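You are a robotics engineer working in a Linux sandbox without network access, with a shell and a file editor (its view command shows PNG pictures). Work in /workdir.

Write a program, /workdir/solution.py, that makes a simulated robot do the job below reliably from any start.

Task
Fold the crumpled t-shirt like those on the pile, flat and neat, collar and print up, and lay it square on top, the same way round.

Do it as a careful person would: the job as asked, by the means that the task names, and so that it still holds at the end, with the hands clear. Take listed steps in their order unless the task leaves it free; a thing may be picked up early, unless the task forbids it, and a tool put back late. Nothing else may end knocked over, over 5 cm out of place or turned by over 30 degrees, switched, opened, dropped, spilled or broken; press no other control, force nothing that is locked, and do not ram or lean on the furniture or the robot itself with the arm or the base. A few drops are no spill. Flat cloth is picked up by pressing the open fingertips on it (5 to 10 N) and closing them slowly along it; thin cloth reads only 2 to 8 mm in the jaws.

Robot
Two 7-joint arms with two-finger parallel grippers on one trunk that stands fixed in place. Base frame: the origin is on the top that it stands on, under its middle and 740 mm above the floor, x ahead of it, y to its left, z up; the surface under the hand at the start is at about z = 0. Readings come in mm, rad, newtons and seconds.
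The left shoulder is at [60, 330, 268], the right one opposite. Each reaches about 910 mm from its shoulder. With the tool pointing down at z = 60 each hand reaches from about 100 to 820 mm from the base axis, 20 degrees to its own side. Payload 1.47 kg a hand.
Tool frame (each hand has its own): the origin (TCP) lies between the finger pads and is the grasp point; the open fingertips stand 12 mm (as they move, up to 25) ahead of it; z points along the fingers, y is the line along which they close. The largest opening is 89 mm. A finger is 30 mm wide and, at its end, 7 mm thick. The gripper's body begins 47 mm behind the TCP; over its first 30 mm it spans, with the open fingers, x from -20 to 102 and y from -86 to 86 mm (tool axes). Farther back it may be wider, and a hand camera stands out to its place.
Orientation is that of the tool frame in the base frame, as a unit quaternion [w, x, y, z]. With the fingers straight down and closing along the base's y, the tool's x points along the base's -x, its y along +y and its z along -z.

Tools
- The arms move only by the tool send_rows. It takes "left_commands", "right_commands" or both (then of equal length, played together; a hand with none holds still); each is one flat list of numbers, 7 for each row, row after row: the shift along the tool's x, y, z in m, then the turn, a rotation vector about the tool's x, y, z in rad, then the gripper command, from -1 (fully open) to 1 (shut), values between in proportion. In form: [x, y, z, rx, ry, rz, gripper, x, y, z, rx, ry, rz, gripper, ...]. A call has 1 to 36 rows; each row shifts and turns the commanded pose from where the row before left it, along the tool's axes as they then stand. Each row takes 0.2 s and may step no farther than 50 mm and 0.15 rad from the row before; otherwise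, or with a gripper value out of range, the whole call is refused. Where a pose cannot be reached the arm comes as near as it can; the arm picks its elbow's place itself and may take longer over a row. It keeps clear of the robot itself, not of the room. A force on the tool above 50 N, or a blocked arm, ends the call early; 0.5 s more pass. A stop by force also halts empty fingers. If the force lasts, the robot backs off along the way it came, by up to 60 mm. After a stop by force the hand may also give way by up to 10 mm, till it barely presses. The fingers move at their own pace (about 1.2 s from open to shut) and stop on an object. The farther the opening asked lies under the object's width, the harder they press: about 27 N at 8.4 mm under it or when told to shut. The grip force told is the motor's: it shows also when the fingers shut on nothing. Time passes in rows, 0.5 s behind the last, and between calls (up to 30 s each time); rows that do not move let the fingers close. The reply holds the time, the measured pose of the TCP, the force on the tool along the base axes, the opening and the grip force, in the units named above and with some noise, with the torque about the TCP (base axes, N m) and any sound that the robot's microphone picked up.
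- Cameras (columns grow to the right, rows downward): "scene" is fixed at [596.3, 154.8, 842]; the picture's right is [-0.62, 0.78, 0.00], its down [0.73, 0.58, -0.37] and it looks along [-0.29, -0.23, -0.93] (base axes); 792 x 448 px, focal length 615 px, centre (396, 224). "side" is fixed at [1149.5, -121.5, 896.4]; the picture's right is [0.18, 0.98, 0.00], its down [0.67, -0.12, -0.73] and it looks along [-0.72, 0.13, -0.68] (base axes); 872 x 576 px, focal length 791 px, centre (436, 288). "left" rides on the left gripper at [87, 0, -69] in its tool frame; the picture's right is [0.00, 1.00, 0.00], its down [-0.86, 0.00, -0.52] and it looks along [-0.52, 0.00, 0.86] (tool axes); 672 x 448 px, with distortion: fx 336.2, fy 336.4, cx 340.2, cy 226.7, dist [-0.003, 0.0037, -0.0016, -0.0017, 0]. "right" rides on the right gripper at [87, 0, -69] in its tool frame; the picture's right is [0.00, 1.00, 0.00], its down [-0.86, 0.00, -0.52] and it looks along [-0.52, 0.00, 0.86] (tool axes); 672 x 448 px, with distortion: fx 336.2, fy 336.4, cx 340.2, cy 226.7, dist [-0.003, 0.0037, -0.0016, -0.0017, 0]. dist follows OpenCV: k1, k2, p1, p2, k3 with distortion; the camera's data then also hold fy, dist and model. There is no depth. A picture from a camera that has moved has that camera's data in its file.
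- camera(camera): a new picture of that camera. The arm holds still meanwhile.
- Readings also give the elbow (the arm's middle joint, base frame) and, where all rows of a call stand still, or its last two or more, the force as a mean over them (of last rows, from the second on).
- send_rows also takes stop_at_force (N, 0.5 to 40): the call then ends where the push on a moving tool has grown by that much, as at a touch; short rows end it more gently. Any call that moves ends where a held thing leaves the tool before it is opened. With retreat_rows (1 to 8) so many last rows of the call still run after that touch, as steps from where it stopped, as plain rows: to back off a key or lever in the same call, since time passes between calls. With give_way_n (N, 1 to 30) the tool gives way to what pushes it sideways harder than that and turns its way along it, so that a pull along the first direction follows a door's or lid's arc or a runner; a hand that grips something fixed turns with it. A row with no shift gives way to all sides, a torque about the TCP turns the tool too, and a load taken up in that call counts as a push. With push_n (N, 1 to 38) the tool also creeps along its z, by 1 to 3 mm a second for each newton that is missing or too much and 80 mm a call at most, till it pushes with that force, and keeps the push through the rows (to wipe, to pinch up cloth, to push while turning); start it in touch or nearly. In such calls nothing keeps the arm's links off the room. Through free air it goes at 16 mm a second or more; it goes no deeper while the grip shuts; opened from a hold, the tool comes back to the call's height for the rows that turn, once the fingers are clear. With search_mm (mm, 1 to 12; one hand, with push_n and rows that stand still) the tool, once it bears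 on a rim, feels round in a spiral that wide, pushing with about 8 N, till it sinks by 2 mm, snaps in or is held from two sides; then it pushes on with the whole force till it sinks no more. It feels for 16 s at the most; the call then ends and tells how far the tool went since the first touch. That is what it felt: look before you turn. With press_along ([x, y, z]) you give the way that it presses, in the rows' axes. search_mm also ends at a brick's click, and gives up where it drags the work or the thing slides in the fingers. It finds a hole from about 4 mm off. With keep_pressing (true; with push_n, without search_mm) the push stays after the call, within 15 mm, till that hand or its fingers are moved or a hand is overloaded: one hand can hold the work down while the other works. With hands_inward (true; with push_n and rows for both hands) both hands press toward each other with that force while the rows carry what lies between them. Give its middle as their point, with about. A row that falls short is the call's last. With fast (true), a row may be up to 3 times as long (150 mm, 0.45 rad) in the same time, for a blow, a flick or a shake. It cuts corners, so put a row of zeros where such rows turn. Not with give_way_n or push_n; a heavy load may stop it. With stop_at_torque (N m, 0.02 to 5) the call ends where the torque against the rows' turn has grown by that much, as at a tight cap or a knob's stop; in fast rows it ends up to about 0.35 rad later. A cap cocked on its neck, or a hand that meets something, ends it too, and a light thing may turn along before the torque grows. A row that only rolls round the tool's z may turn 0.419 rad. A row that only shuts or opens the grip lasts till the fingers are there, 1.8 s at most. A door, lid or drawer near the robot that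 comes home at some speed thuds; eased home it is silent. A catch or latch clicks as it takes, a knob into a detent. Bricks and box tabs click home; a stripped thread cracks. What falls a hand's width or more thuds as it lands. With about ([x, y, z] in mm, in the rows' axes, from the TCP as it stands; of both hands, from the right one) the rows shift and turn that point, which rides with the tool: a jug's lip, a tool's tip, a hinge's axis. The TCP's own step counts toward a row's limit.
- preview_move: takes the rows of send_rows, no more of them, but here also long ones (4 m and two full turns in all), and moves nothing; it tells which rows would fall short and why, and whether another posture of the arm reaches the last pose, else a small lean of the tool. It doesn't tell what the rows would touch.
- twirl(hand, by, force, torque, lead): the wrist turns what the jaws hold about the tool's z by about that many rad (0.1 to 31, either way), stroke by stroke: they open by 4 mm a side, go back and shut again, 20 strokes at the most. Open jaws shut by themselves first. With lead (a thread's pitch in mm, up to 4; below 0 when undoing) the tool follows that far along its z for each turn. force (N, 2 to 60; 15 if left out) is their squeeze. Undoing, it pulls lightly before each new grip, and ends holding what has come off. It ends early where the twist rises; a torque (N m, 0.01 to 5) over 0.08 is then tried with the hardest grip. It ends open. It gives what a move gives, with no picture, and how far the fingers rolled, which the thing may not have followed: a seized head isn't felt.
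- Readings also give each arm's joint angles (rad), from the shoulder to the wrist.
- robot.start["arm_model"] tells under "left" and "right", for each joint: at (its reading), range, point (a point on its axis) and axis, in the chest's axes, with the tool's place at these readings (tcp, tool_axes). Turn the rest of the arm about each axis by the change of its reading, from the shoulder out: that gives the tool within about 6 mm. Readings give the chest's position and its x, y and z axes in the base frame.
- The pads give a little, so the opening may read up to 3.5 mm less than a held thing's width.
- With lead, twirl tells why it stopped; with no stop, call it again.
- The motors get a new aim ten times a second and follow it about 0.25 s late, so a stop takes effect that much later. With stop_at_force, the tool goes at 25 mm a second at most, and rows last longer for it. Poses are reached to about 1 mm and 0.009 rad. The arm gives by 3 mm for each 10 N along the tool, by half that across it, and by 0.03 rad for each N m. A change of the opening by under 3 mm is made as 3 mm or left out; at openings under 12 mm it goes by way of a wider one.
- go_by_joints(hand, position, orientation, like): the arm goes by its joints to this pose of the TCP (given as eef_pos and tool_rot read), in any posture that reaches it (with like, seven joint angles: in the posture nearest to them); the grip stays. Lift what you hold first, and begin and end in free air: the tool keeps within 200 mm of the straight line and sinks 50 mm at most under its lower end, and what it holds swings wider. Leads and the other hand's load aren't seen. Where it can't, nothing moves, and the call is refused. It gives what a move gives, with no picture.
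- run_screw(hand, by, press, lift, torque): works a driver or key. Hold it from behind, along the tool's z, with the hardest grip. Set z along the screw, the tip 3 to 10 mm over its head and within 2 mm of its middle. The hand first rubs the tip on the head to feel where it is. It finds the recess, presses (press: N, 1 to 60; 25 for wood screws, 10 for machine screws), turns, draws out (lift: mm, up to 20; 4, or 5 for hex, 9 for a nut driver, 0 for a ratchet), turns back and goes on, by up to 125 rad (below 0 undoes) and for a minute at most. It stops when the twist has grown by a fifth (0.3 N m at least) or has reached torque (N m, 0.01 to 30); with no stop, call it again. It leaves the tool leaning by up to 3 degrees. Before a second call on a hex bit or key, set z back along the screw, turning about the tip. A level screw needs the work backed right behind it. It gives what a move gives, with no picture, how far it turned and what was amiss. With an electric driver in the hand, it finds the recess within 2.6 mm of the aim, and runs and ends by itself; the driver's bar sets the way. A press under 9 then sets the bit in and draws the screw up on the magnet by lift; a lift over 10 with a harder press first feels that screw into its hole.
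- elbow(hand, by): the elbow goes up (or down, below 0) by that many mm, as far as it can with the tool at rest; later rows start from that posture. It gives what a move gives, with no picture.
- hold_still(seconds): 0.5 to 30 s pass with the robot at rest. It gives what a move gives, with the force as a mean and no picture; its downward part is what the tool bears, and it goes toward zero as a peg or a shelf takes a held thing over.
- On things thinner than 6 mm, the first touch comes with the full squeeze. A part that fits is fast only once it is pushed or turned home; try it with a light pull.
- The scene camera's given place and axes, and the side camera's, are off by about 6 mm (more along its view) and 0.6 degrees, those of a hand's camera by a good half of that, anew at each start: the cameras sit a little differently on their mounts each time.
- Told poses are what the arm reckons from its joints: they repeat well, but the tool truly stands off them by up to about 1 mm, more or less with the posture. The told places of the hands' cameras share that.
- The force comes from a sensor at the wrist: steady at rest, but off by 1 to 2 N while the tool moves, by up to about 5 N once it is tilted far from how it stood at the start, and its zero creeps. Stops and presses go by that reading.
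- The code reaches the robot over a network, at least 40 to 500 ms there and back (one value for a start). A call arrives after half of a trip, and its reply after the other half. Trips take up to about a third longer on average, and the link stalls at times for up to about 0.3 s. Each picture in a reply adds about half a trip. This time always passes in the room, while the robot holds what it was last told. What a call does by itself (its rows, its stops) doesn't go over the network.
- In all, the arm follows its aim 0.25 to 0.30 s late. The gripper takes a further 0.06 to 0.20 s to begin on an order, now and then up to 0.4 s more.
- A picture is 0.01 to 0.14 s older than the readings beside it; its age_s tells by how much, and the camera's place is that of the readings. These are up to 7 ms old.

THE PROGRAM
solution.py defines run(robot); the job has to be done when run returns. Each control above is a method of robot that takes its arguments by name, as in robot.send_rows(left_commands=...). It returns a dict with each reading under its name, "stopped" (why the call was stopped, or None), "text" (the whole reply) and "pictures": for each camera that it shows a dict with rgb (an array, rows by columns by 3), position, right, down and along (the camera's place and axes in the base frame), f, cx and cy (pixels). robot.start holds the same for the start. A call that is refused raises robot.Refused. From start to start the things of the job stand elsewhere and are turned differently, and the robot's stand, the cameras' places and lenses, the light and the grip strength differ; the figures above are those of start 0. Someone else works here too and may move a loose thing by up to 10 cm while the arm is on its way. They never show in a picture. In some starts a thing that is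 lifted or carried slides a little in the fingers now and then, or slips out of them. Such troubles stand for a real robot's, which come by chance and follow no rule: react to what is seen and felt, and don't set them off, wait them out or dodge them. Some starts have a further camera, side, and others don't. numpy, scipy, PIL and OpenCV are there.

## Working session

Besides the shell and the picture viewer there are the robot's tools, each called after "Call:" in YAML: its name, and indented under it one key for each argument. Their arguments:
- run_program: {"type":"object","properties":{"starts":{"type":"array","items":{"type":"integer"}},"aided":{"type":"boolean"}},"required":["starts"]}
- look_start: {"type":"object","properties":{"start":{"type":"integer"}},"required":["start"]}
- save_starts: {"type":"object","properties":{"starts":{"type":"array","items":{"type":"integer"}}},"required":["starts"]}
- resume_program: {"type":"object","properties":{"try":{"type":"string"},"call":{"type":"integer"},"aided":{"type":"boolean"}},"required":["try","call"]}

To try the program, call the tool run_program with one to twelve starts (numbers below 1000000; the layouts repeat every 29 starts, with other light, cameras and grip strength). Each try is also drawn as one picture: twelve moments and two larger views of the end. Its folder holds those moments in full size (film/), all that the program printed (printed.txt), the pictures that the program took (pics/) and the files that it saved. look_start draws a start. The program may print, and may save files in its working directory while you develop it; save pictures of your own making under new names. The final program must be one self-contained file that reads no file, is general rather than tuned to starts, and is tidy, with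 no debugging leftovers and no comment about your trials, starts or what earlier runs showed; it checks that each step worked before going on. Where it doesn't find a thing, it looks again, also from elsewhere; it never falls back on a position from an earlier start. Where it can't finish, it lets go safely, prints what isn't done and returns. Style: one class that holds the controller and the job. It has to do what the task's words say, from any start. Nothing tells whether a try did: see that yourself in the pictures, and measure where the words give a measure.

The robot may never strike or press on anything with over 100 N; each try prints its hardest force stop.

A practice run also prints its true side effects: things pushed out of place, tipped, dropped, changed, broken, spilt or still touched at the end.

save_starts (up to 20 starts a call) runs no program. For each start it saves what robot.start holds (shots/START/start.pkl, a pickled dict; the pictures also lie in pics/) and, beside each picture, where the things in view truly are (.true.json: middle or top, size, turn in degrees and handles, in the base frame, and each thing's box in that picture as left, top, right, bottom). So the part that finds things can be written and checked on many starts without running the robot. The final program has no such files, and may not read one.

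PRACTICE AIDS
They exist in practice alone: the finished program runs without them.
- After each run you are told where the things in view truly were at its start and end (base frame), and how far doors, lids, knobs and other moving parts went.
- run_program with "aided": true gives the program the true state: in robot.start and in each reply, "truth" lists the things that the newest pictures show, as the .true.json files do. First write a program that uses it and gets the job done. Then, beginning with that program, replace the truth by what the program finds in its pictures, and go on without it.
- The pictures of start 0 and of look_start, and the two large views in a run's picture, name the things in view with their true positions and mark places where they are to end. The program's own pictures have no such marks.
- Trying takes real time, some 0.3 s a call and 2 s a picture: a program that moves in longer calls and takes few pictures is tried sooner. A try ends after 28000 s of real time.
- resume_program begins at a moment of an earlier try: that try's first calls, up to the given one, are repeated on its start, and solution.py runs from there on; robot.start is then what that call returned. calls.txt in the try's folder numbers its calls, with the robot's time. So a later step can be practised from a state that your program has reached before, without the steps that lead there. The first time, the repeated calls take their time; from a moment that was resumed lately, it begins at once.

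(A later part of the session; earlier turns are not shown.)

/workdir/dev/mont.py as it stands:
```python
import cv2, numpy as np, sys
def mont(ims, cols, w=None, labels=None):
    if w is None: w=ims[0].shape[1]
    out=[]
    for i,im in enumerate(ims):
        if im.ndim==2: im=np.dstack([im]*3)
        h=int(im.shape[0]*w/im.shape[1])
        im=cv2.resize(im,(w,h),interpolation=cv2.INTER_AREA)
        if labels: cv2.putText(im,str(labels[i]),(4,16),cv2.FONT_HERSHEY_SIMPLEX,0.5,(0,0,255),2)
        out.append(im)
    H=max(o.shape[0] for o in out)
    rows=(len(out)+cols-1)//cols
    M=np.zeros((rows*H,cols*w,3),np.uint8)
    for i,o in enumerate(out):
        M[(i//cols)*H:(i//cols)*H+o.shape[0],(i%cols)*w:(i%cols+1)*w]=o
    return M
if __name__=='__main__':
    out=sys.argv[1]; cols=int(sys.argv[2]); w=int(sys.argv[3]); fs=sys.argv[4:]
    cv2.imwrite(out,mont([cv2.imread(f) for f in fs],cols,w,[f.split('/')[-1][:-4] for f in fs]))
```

View /workdir/dev/m_side.png

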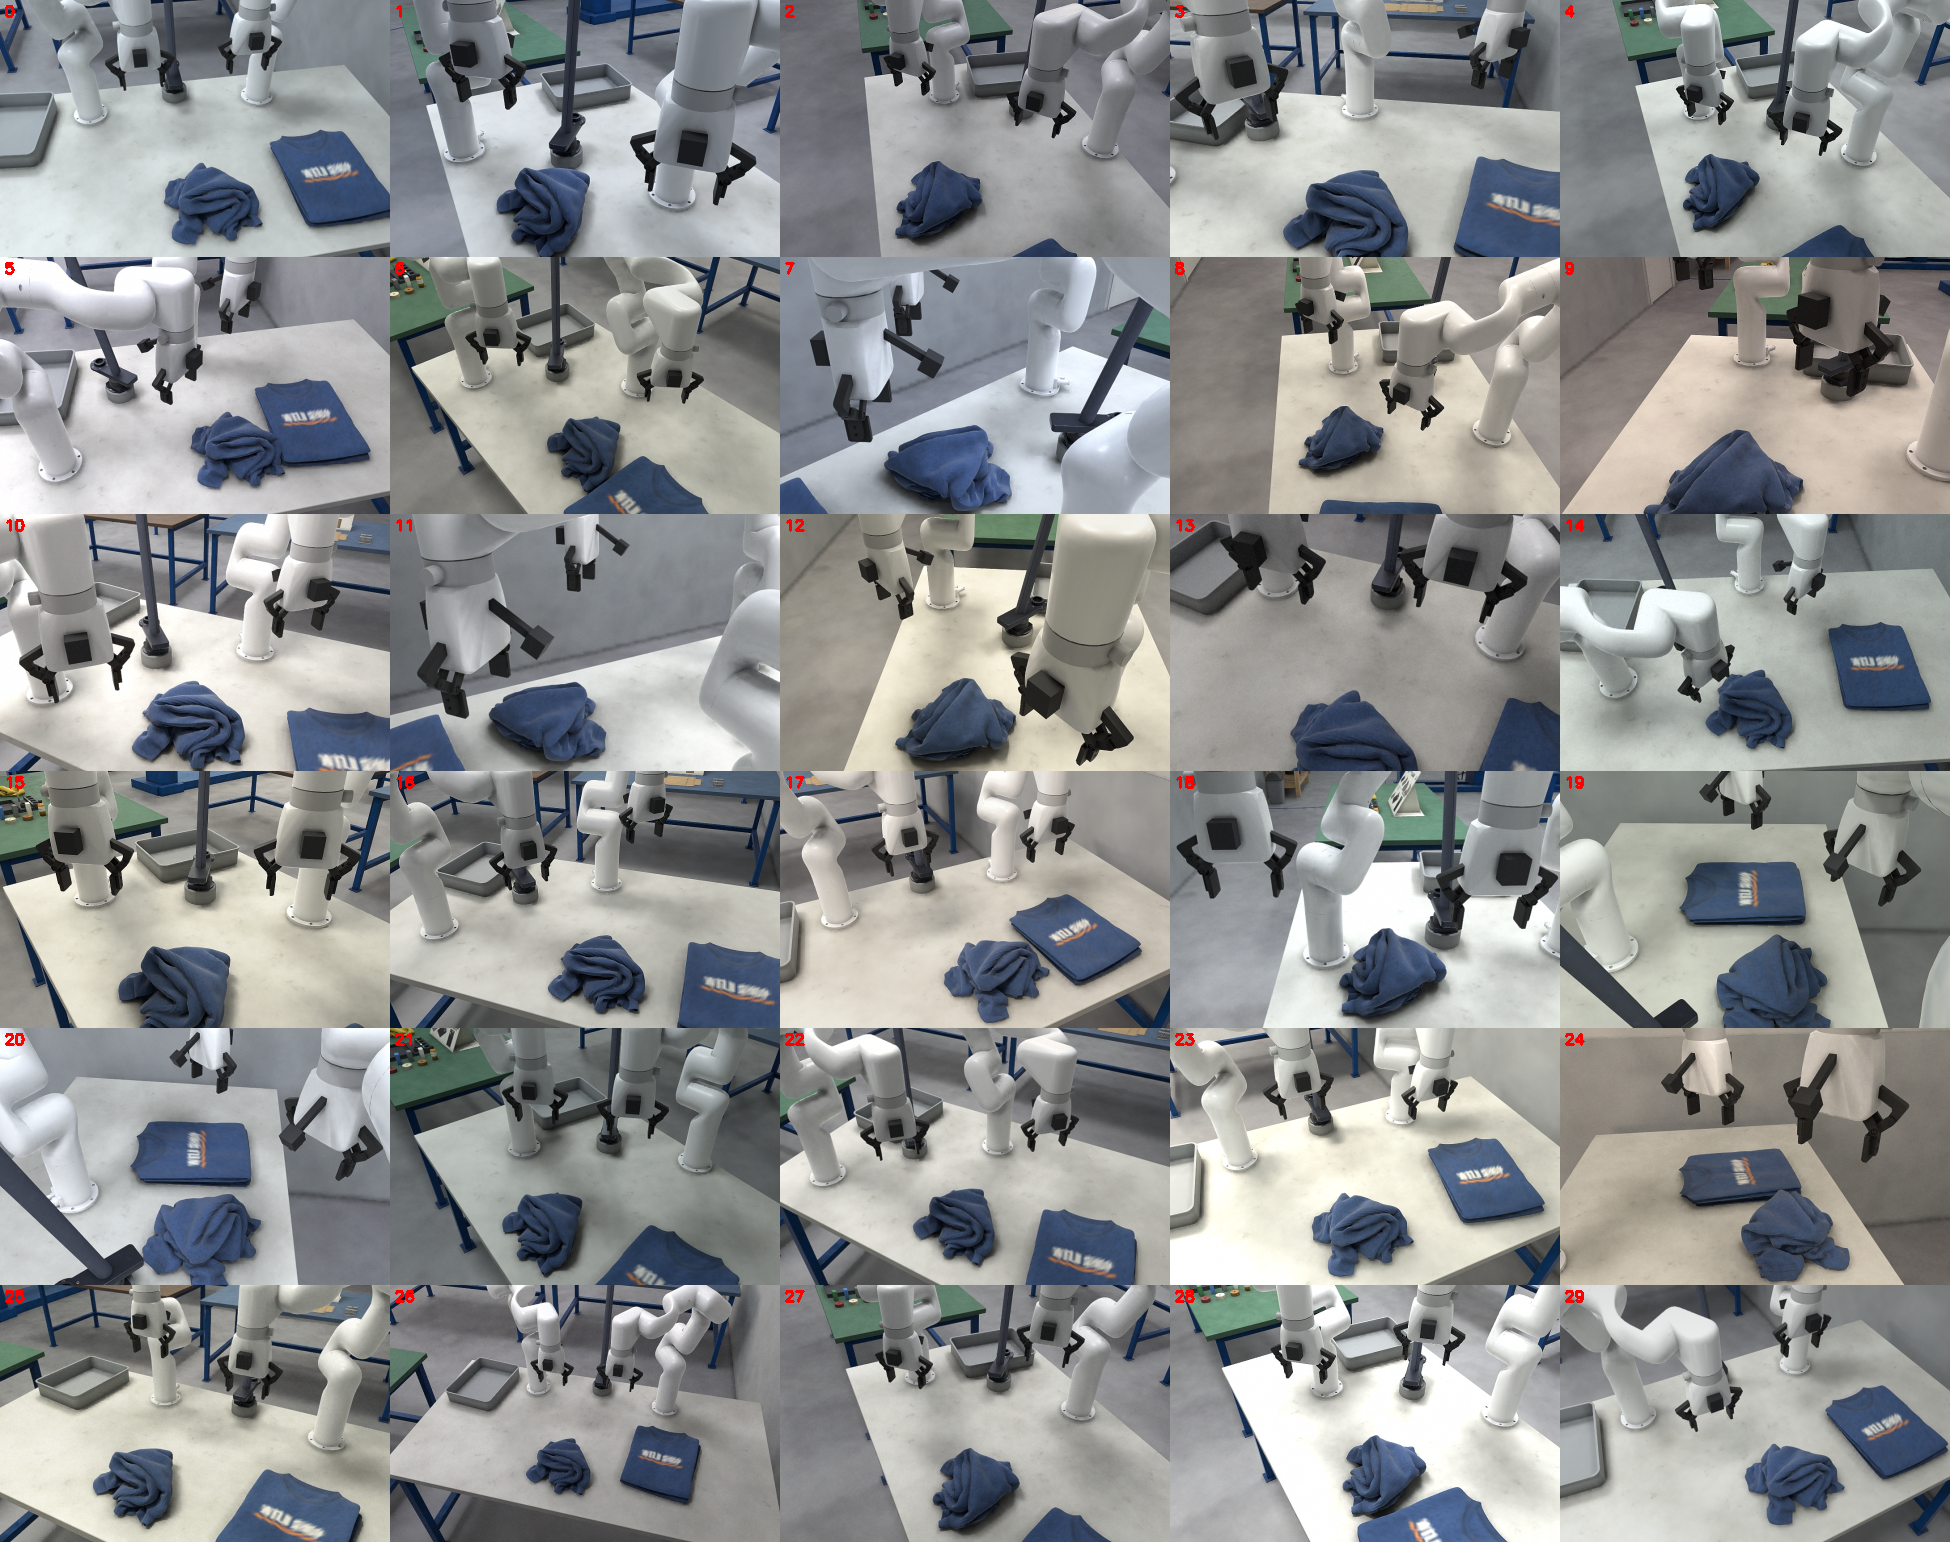

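View /workdir/dev/m_scene.png

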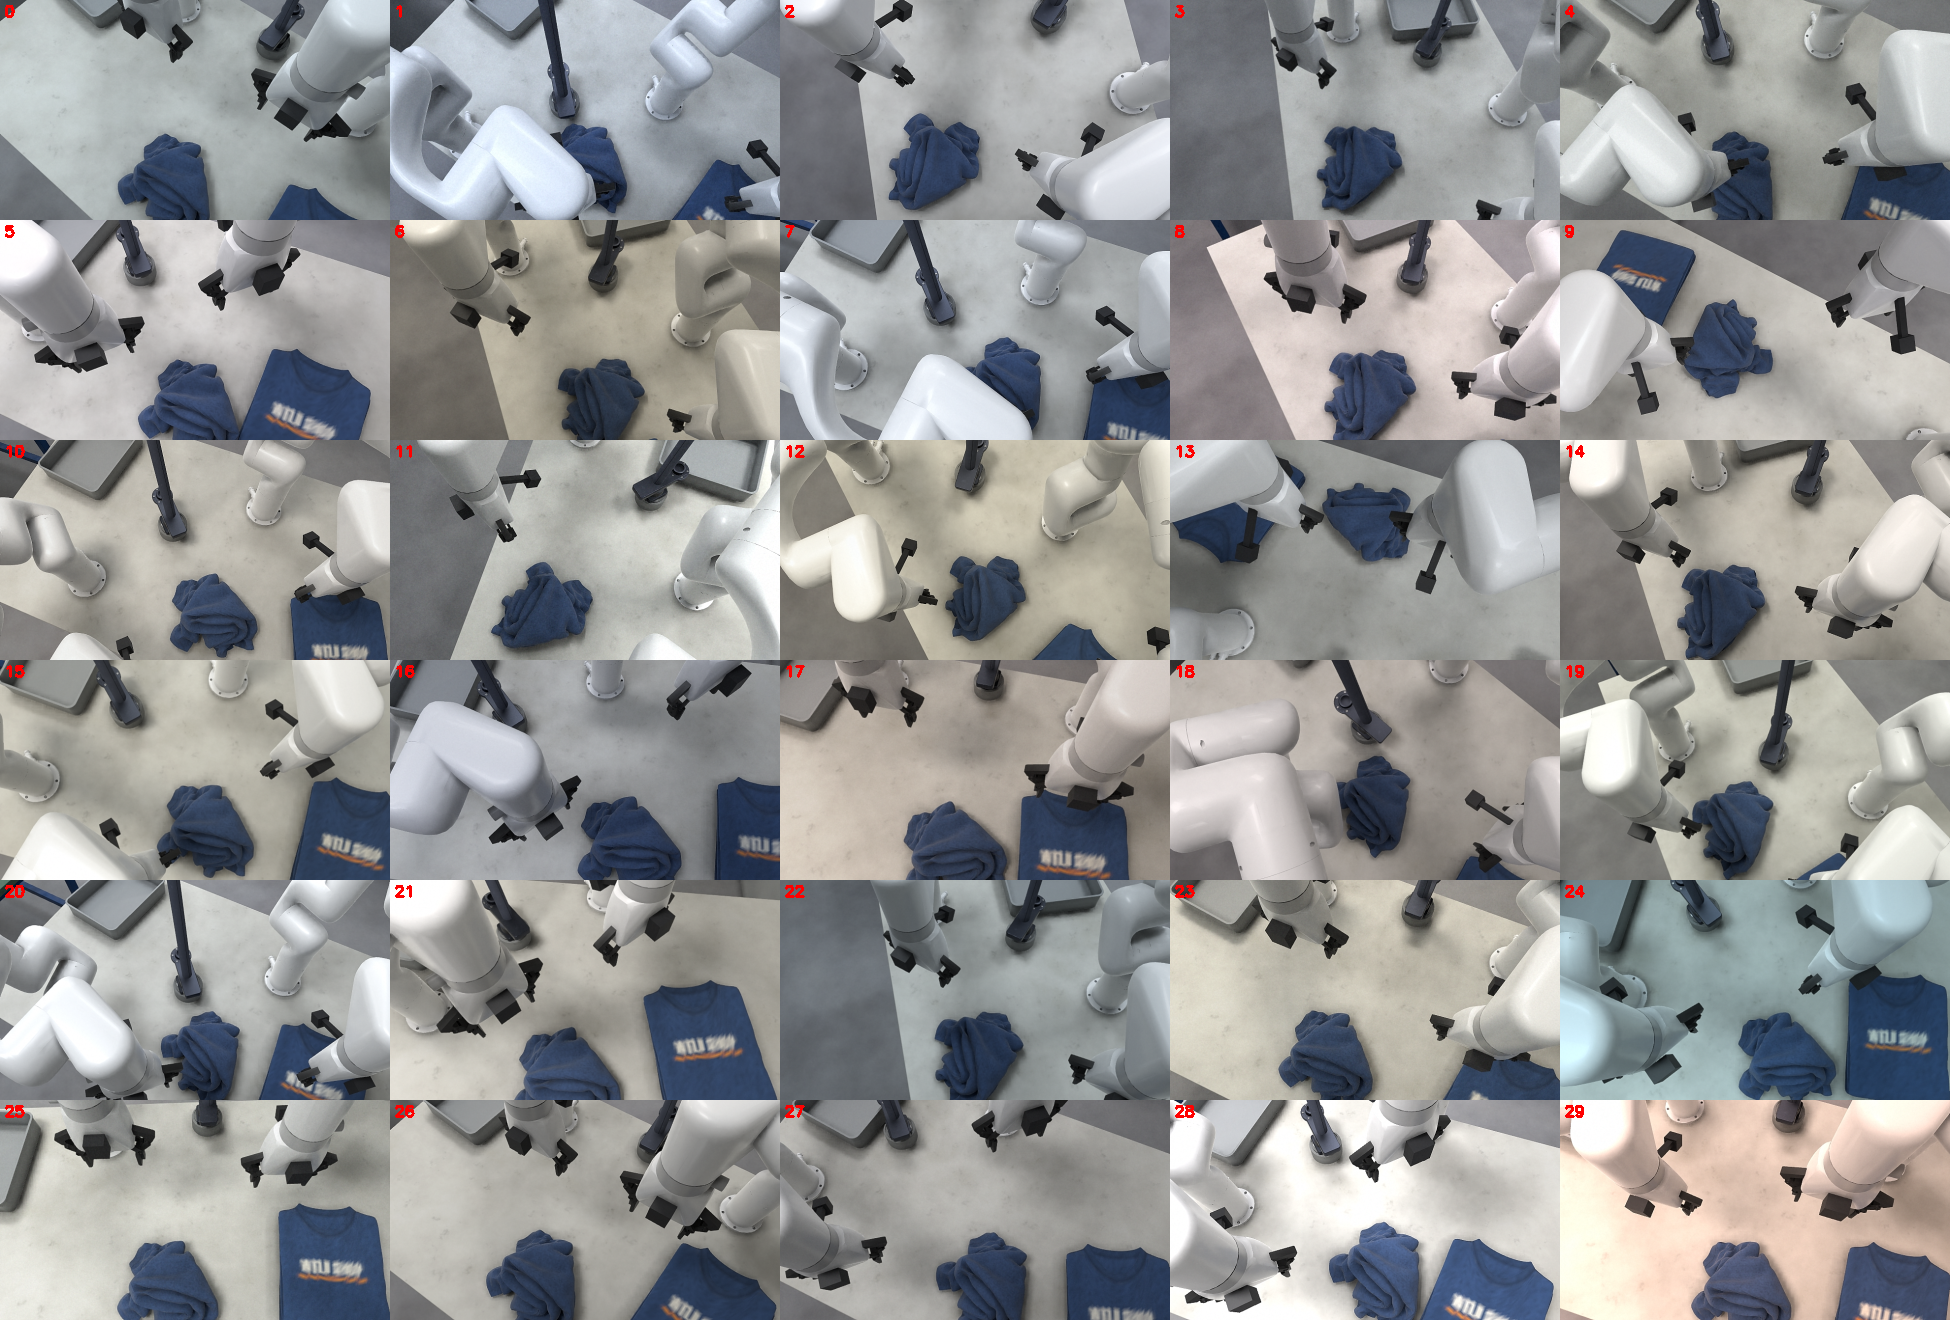

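```bash
cd /workdir; cat > dev/geo.py <<'EOF'
import cv2, numpy as np, pickle, json
def project(p, P):
    d=P-np.asarray(p['position'])
    z=d@np.asarray(p['along']); x=d@np.asarray(p['right'])/z; y=d@np.asarray(p['down'])/z
    if 'dist' in p:
        k1,k2,p1,p2,k3=p['dist']; r2=np.minimum(x*x+y*y,4)
        s=1+k1*r2+k2*r2*r2+k3*r2**3
        x,y=x*s+2*p1*x*y+p2*(r2+2*x*x), y*s+p1*(r2+2*y*y)+2*p2*x*y
    return x*p['f']+p['cx'], y*p.get('fy',p['f'])+p['cy'], z
def topview(p, x0=-500,x1=1100,y0=-900,y1=900,res=4,z=0):
    # rows: x from x1 down to x0; columns: y from y1 to y0
    xs=np.arange(x1,x0,-res); ys=np.arange(y1,y0,-res)
    X,Y=np.meshgrid(xs,ys,indexing='ij')
    P=np.dstack([X,Y,np.full_like(X,z)]).astype(float)
    u,v,zz=project(p,P)
    h,w=p['rgb'].shape[:2]
    ok=(zz>0)&(u>=0)&(v>=0)&(u<w-1)&(v<h-1)
    im=cv2.remap(p['rgb'],u.astype(np.float32),v.astype(np.float32),cv2.INTER_LINEAR)
    im[~ok]=0
    return im,ok
EOF
python3 - <<'EOF'
import sys; sys.path.insert(0,'dev')
from mont import *; from geo import *
ims=[]
for s in range(30):
    st=pickle.load(open(f'shots/{s}/start.pkl','rb'))
    L=[topview(p) for p in st['pictures'].values()]
    out=np.zeros_like(L[0][0]); best=np.zeros(out.shape[:2])
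    for c in ['side','scene','left','right']:
        im,ok=topview(st['pictures'][c])
        if c in('left','right'):
            ok&=im.max(2)>60
        out[ok]=im[ok]
    out=np.ascontiguousarray(out[...,::-1])
    for y in (330,-330): cv2.circle(out,(int((900-y)/4),int((1100-60)/4)),15,(0,0,255),2)
    cv2.circle(out,(225,275),5,(0,255,0),2)
    ims.append(out)
cv2.imwrite('dev/m_top.png',mont(ims,6,330,list(range(30))))
EOF
```

```text
(no output)
```

View /workdir/dev/m_top.png

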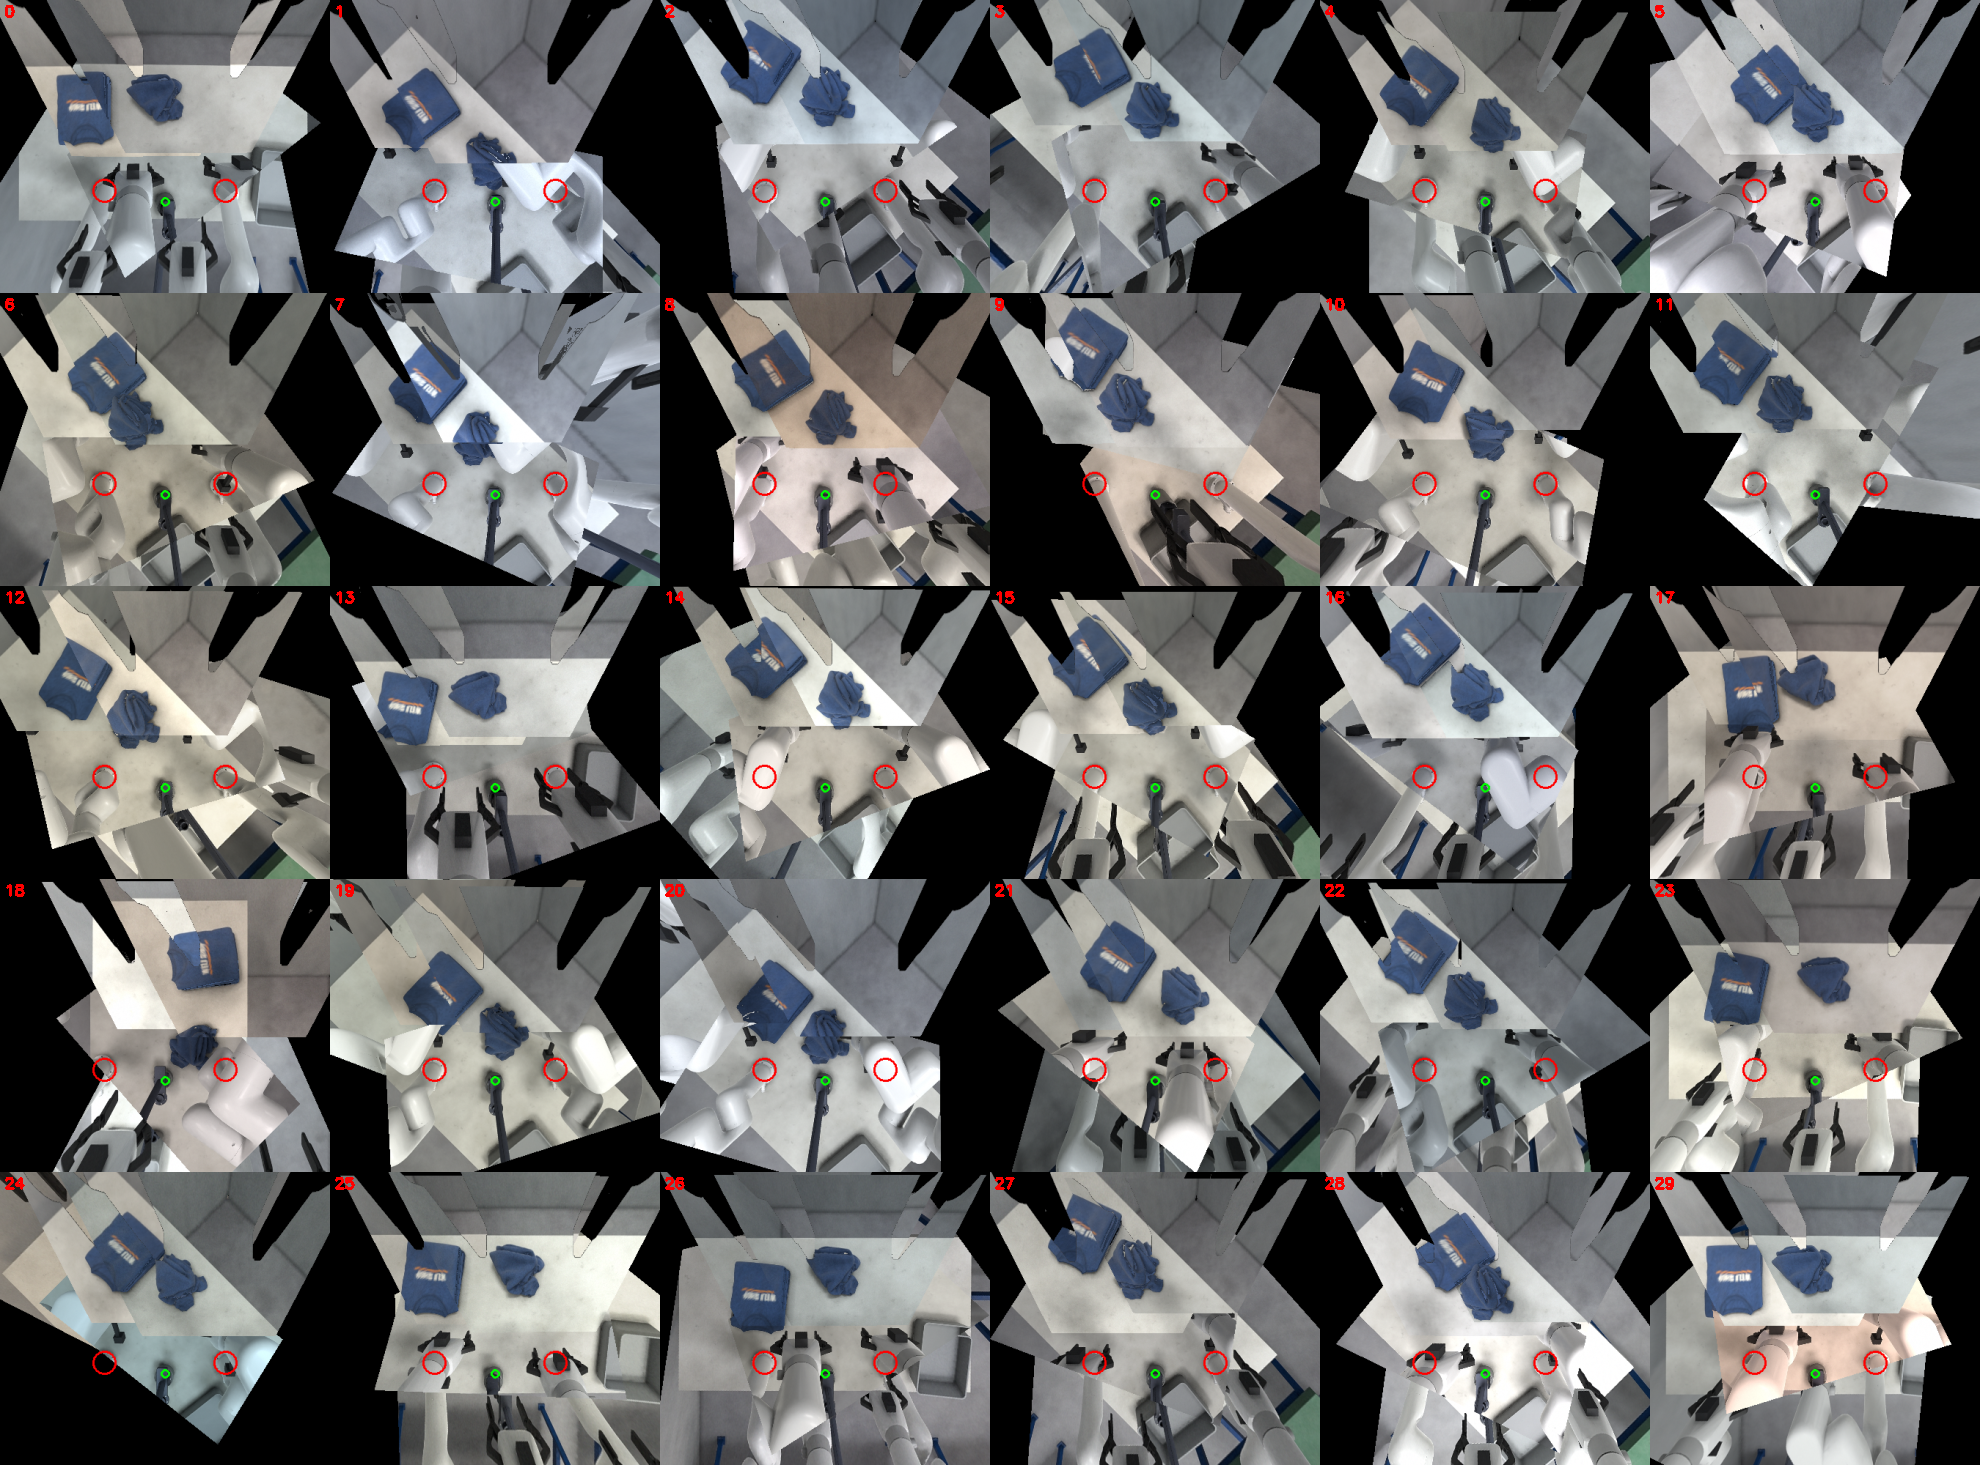

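Call:
look_start:
  start: 18

```text
clock: 0.0
left_eef_pos: [389.4, -46.3, 308.6]
left_tool_rot: [0.0, 0.0, 1.0, 0.0]
left_ft_force: [0.0, 0.0, 0.0]
left_moment: [0.0, 0.0, 0.0]
left_width: 88.8
left_gripper_force: 0.0
left_joint angles: [0.761, 0.072, 0.094, 1.726, -0.005, 1.346, -2.285]
left_elbow: [109.1, 276.0, 556.9]
right_eef_pos: [343.1, -420.1, 346.6]
right_tool_rot: [0.0, 0.001, 1.0, 0.0]
right_ft_force: [0.0, 0.0, 0.0]
right_moment: [0.0, 0.0, 0.0]
right_width: 88.8
right_gripper_force: 0.0
right_joint angles: [-0.819, -0.667, 0.346, 2.243, 0.211, 1.538, 2.594]
right_elbow: [-23.9, -213.9, 529.0]
chest position: [-0.2, 0.2, 267.9]
chest axes: [[1.0, 0.0, 0.0], [0.0, 1.0, 0.0], [0.0, 0.0, 1.0]]
pictures: runs/003_start18/pics/000_scene.png, runs/003_start18/pics/000_right.png, runs/003_start18/pics/000_left.png, runs/003_start18/pics/000_side.png
```

```bash
cd /workdir; which gcc cc g++ clang tcc rustc go make as ld; python3 -c "
import importlib
for m in ['numba','torch','sklearn','skimage','matplotlib','mujoco','cffi','ctypes','jax','pyflakes']:
    try: importlib.import_module(m); print(m,'ok')
    except Exception as e: print(m,'no')
"; lscpu | egrep 'Model name|Flags' | cut -c1-600
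cat > dev/base.py <<'EOF'
import time, pickle
import numpy as np, cv2
from scipy.spatial.transform import Rotation as Rot, Slerp
HANDS=('left','right')
def frame(z, x):
    z=np.array(z,float); z/=np.linalg.norm(z)
    x=np.array(x,float); x=x-z*(x@z); x/=np.linalg.norm(x)
    return Rot.from_matrix(np.column_stack([x,np.cross(z,x),z]))
def down(yaw=0.0, pitch=0.0):
    "fingers down, camera looking toward heading yaw (deg); pitch tilts fingers toward that heading"
    return Rot.from_euler('z',yaw,degrees=True)*Rot.from_euler('y',-pitch,degrees=True)*frame([0,0,-1],[-1,0,0])
class Base:
    def __init__(s, robot):
        s.r=robot; s.last=robot.start; s.grip={h:(-1.0 if robot.start[h+'_width']>60 else 1.0) for h in HANDS}; s.t0=time.time(); s.log=[]; s.n=0
    def pos(s,h): return np.array(s.last[h+'_eef_pos'],float)
    def rot(s,h):
        w,x,y,z=s.last[h+'_tool_rot']; return Rot.from_quat([x,y,z,w])
    def note(s,what,rep):
        s.n+=1
        if 'left_eef_pos' in rep: s.last=rep
        print(f"[{s.n}] {what} t={rep.get('clock')} wall={time.time()-s.t0:.0f} stop={rep.get('stopped')} pics={list(rep.get('pictures',{}))}", *[f"| {h[0]} {s.last[h+'_eef_pos']} w={s.last[h+'_width']} F={s.last[h+'_ft_force']}" for h in HANDS],flush=True)
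        return rep
    def rows(s,h,poses,grips):
        p,R=s.pos(h),s.rot(h); out=[]
        for (q,S),g in zip(poses,grips):
            out.append([*(R.inv().apply(q-p)/1000),*(R.inv()*S).as_rotvec(),g]); p,R=q,S
        return np.array(out)
    def move(s, step=45, turn=0.14, rest=0, grip=None, **kw):
        "kw: left=[(p,R),...] right=[...] way points; other keys go to send_rows"
        paths={h:kw.pop(h) for h in HANDS if h in kw}
        paths={h:(v if isinstance(v,list) else [v]) for h,v in paths.items()}
        if grip: s.grip.update(grip)
        cur={h:(s.pos(h),s.rot(h)) for h in paths}; poses={h:[] for h in paths}
        for k in range(max(len(v) for v in paths.values())):
            tg={}
            for h,v in paths.items():
                p,R=v[min(k,len(v)-1)]
                tg[h]=(cur[h][0] if p is None else np.array(p,float), cur[h][1] if R is None else R)
            n=max(max(int(np.ceil(np.linalg.norm(tg[h][0]-cur[h][0])/step)),int(np.ceil((cur[h][1].inv()*tg[h][1]).magnitude()/turn)),1) for h in paths)
            for h in paths:
                rv=(cur[h][1].inv()*tg[h][1]).as_rotvec()
                for i in range(1,n+1): poses[h].append((cur[h][0]+(tg[h][0]-cur[h][0])*i/n, cur[h][1]*Rot.from_rotvec(rv*i/n)))
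                cur[h]=tg[h]
        for h in paths: poses[h]+= [poses[h][-1]]*rest
        N=len(next(iter(poses.values())))
        for a in range(0,N,36):
            args={h+'_commands':[float(v) for v in s.rows(h,poses[h][a:a+36],[s.grip[h]]*36).ravel()] for h in paths}
            rep=s.note('move',s.r.send_rows(**args,**kw))
            if rep['stopped']: print(rep['text']); break
        return rep
    def still(s,grips,**kw):
        "grips: {hand: list of gripper commands}"
        args={h+'_commands':[float(v) for g in gs for v in [0,0,0,0,0,0,g]] for h,gs in grips.items()}
        for h,gs in grips.items(): s.grip[h]=gs[-1]
        return s.note('still',s.r.send_rows(**args,**kw))
    def cam(s,c,name=None):
        rep=s.r.camera(camera=c); s.note('cam '+c,rep)
        if 'truth' in rep: print('   truth',[t for t in rep['truth'] if 'work' in t['name']] if isinstance(rep['truth'],list) else rep['truth'])
        return rep['pictures'][c]
EOF
cat > dev/e1.py <<'EOF'
def run(robot):
    b=Base(robot)
    print(robot.start['truth'])
    print([k for k in dir(robot) if not k.startswith('_')])
    rep=b.move(left=([300,250,620],down(0,-10)), right=([300,-150,620],down(0,-10)))
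    print(rep['text']); print(rep.keys())
    b.cam('left'); b.cam('right')
    b.move(right=[([540,40,200],down(0)),([540,40,70],None)], left=([300,400,450],down(-30)))
    rep=b.move(right=([540,40,20],None),stop_at_force=6)
    print(rep['text'])
    b.still({'right':[1]})
    b.move(right=[([540,40,300],None),([480,-50,700],down(0,30))],rest=3)
    b.cam('side'); b.cam('scene')
    b.move(left=([350,350,350],down(-70,50)))
    b.cam('left')
    b.note('hold',robot.hold_still(seconds=3))
    b.cam('left')
EOF
cat dev/base.py dev/e1.py > solution.py
```

```text
numba no
torch no
sklearn no
skimage no
matplotlib no
mujoco ok
cffi no
ctypes ok
jax no
pyflakes no
which: no gcc in (/usr/local/sbin:/usr/local/bin:/usr/sbin:/usr/bin:/sbin:/bin)
which: no cc in (/usr/local/sbin:/usr/local/bin:/usr/sbin:/usr/bin:/sbin:/bin)
which: no g++ in (/usr/local/sbin:/usr/local/bin:/usr/sbin:/usr/bin:/sbin:/bin)
which: no clang in (/usr/local/sbin:/usr/local/bin:/usr/sbin:/usr/bin:/sbin:/bin)
which: no tcc in (/usr/local/sbin:/usr/local/bin:/usr/sbin:/usr/bin:/sbin:/bin)
which: no rustc in (/usr/local/sbin:/usr/local/bin:/usr/sbin:/usr/bin:/sbin:/bin)
which: no go in (/usr/local/sbin:/usr/local/bin:/usr/sbin:/usr/bin:/sbin:/bin)
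which: no make in (/usr/local/sbin:/usr/local/bin:/usr/sbin:/usr/bin:/sbin:/bin)
which: no as in (/usr/local/sbin:/usr/local/bin:/usr/sbin:/usr/bin:/sbin:/bin)
which: no ld in (/usr/local/sbin:/usr/local/bin:/usr/sbin:/usr/bin:/sbin:/bin)
bash: lscpu: command not found
```

Call:
run_program:
  starts: [0]
  aided: true

```text
start 0: the program ran to its end; ended at 27 s after 13 calls; force stops 0; side effects: wj tee is still touched; picture: runs/004_start0/film.png
truly, at the start (base frame, mm): blue work t-shirt middle [550.0, 38.0, 37.0], its own corners (two of the hem, then the upper outer ends) [[642.0, 92.0, 2.0], [561.0, 6.0, 2.0], [657.0, -63.0, 1.0], [590.0, 100.0, 1.0]], the middle of its top edge [458.0, -79.0, 2.0], 14% lying open; folded blue t-shirt middle [494.0, 420.0, 29.0], turned 92.0 degrees
truly, at the end (base frame, mm): blue work t-shirt middle [520.0, -12.0, 419.0], its own corners (two of the hem, then the upper outer ends) [[618.0, 44.0, 306.0], [519.0, -23.0, 384.0], [569.0, -35.0, 283.0], [552.0, 49.0, 232.0]], the middle of its top edge [413.0, -4.0, 261.0], 9% lying open; folded blue t-shirt middle [494.0, 420.0, 29.0], turned 92.0 degrees; folded blue t-shirt middle [488.0, 427.0, 9.0], turned 89.0 degrees
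1.0, 1.2, 11.3]
[7] move t=17.9 wall=209 stop=None pics=[] | l [297.6, 400.0, 449.0] w=88.8 F=[0.0, -0.1, -0.2] | r [502.5, -16.4, 562.2] w=15.2 F=[0.0, -0.1, -1.5]
[8] cam side t=None wall=214 stop=None pics=['side'] | l [297.6, 400.0, 449.0] w=88.8 F=[0.0, -0.1, -0.2] | r [502.5, -16.4, 562.2] w=15.2 F=[0.0, -0.1, -1.5]
   truth [{'name': 'blue work t-shirt', 'centre': [520.0, -10.0, 419.0], 'corners': [[423.0, -41.0, 387.0], [568.0, -86.0, 541.0], [619.0, 65.0, 357.0], [447.0, 66.0, 265.0]], 'top_z': 594.0, 'own_corners': [[619.0, 47.0, 307.0], [519.0, -22.0, 385.0], [569.0, -33.0, 283.0], [551.0, 58.0, 234.0]], 'lies_open': 0.09, 'neck': [414.0, 1.0, 261.0]}]
[9] cam scene t=None wall=220 stop=None pics=['scene'] | l [297.6, 400.0, 449.0] w=88.8 F=[0.0, -0.1, -0.2] | r [502.5, -16.4, 562.2] w=15.2 F=[0.0, -0.1, -1.5]
   truth [{'name': 'blue work t-shirt', 'centre': [521.0, -14.0, 419.0], 'corners': [[409.0, -27.0, 258.0], [548.0, -96.0, 282.0], [644.0, 25.0, 342.0], [465.0, 64.0, 270.0]], 'top_z': 594.0, 'own_corners': [[618.0, 41.0, 306.0], [519.0, -25.0, 385.0], [569.0, -36.0, 283.0], [553.0, 41.0, 232.0]], 'lies_open': 0.08, 'neck': [413.0, -7.0, 261.0]}]
[10] move t=22.0 wall=262 stop=None pics=[] | l [347.4, 352.8, 355.9] w=88.8 F=[0.3, -0.2, -0.5] | r [502.6, -15.9, 561.8] w=15.2 F=[0.0, 0.0, -1.2]
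[11] cam left t=None wall=268 stop=None pics=['left'] | l [347.4, 352.8, 355.9] w=88.8 F=[0.3, -0.2, -0.5] | r [502.6, -15.9, 561.8] w=15.2 F=[0.0, 0.0, -1.2]
   truth [{'name': 'blue work t-shirt', 'centre': [520.0, -12.0, 419.0], 'corners': [[409.0, -24.0, 258.0], [568.0, -86.0, 540.0], [643.0, 27.0, 341.0], [447.0, 60.0, 262.0]], 'top_z': 593.0, 'own_corners': [[618.0, 44.0, 306.0], [519.0, -23.0, 384.0], [568.0, -35.0, 282.0], [552.0, 48.0, 232.0]], 'lies_open': 0.09, 'neck': [412.0, -4.0, 261.0]}]
[12] hold t=26.2 wall=325 stop=None pics=[] | l [347.3, 352.9, 356.0] w=88.8 F=[0.3, -0.3, -0.4] | r [502.7, -15.9, 561.8] w=15.2 F=[-0.1, -0.1, -1.3]
[13] cam left t=None wall=331 stop=None pics=['left'] | l [347.3, 352.9, 356.0] w=88.8 F=[0.3, -0.3, -0.4] | r [502.7, -15.9, 561.8] w=15.2 F=[-0.1, -0.1, -1.3]
   truth [{'name': 'blue work t-shirt', 'centre': [520.0, -12.0, 419.0], 'corners': [[409.0, -24.0, 258.0], [568.0, -86.0, 540.0], [643.0, 27.0, 342.0], [447.0, 60.0, 262.0]], 'top_z': 593.0, 'own_corners': [[618.0, 44.0, 306.0], [519.0, -23.0, 384.0], [568.0, -35.0, 283.0], [552.0, 49.0, 232.0]], 'lies_open': 0.09, 'neck': [413.0, -4.0, 261.0]}]
```

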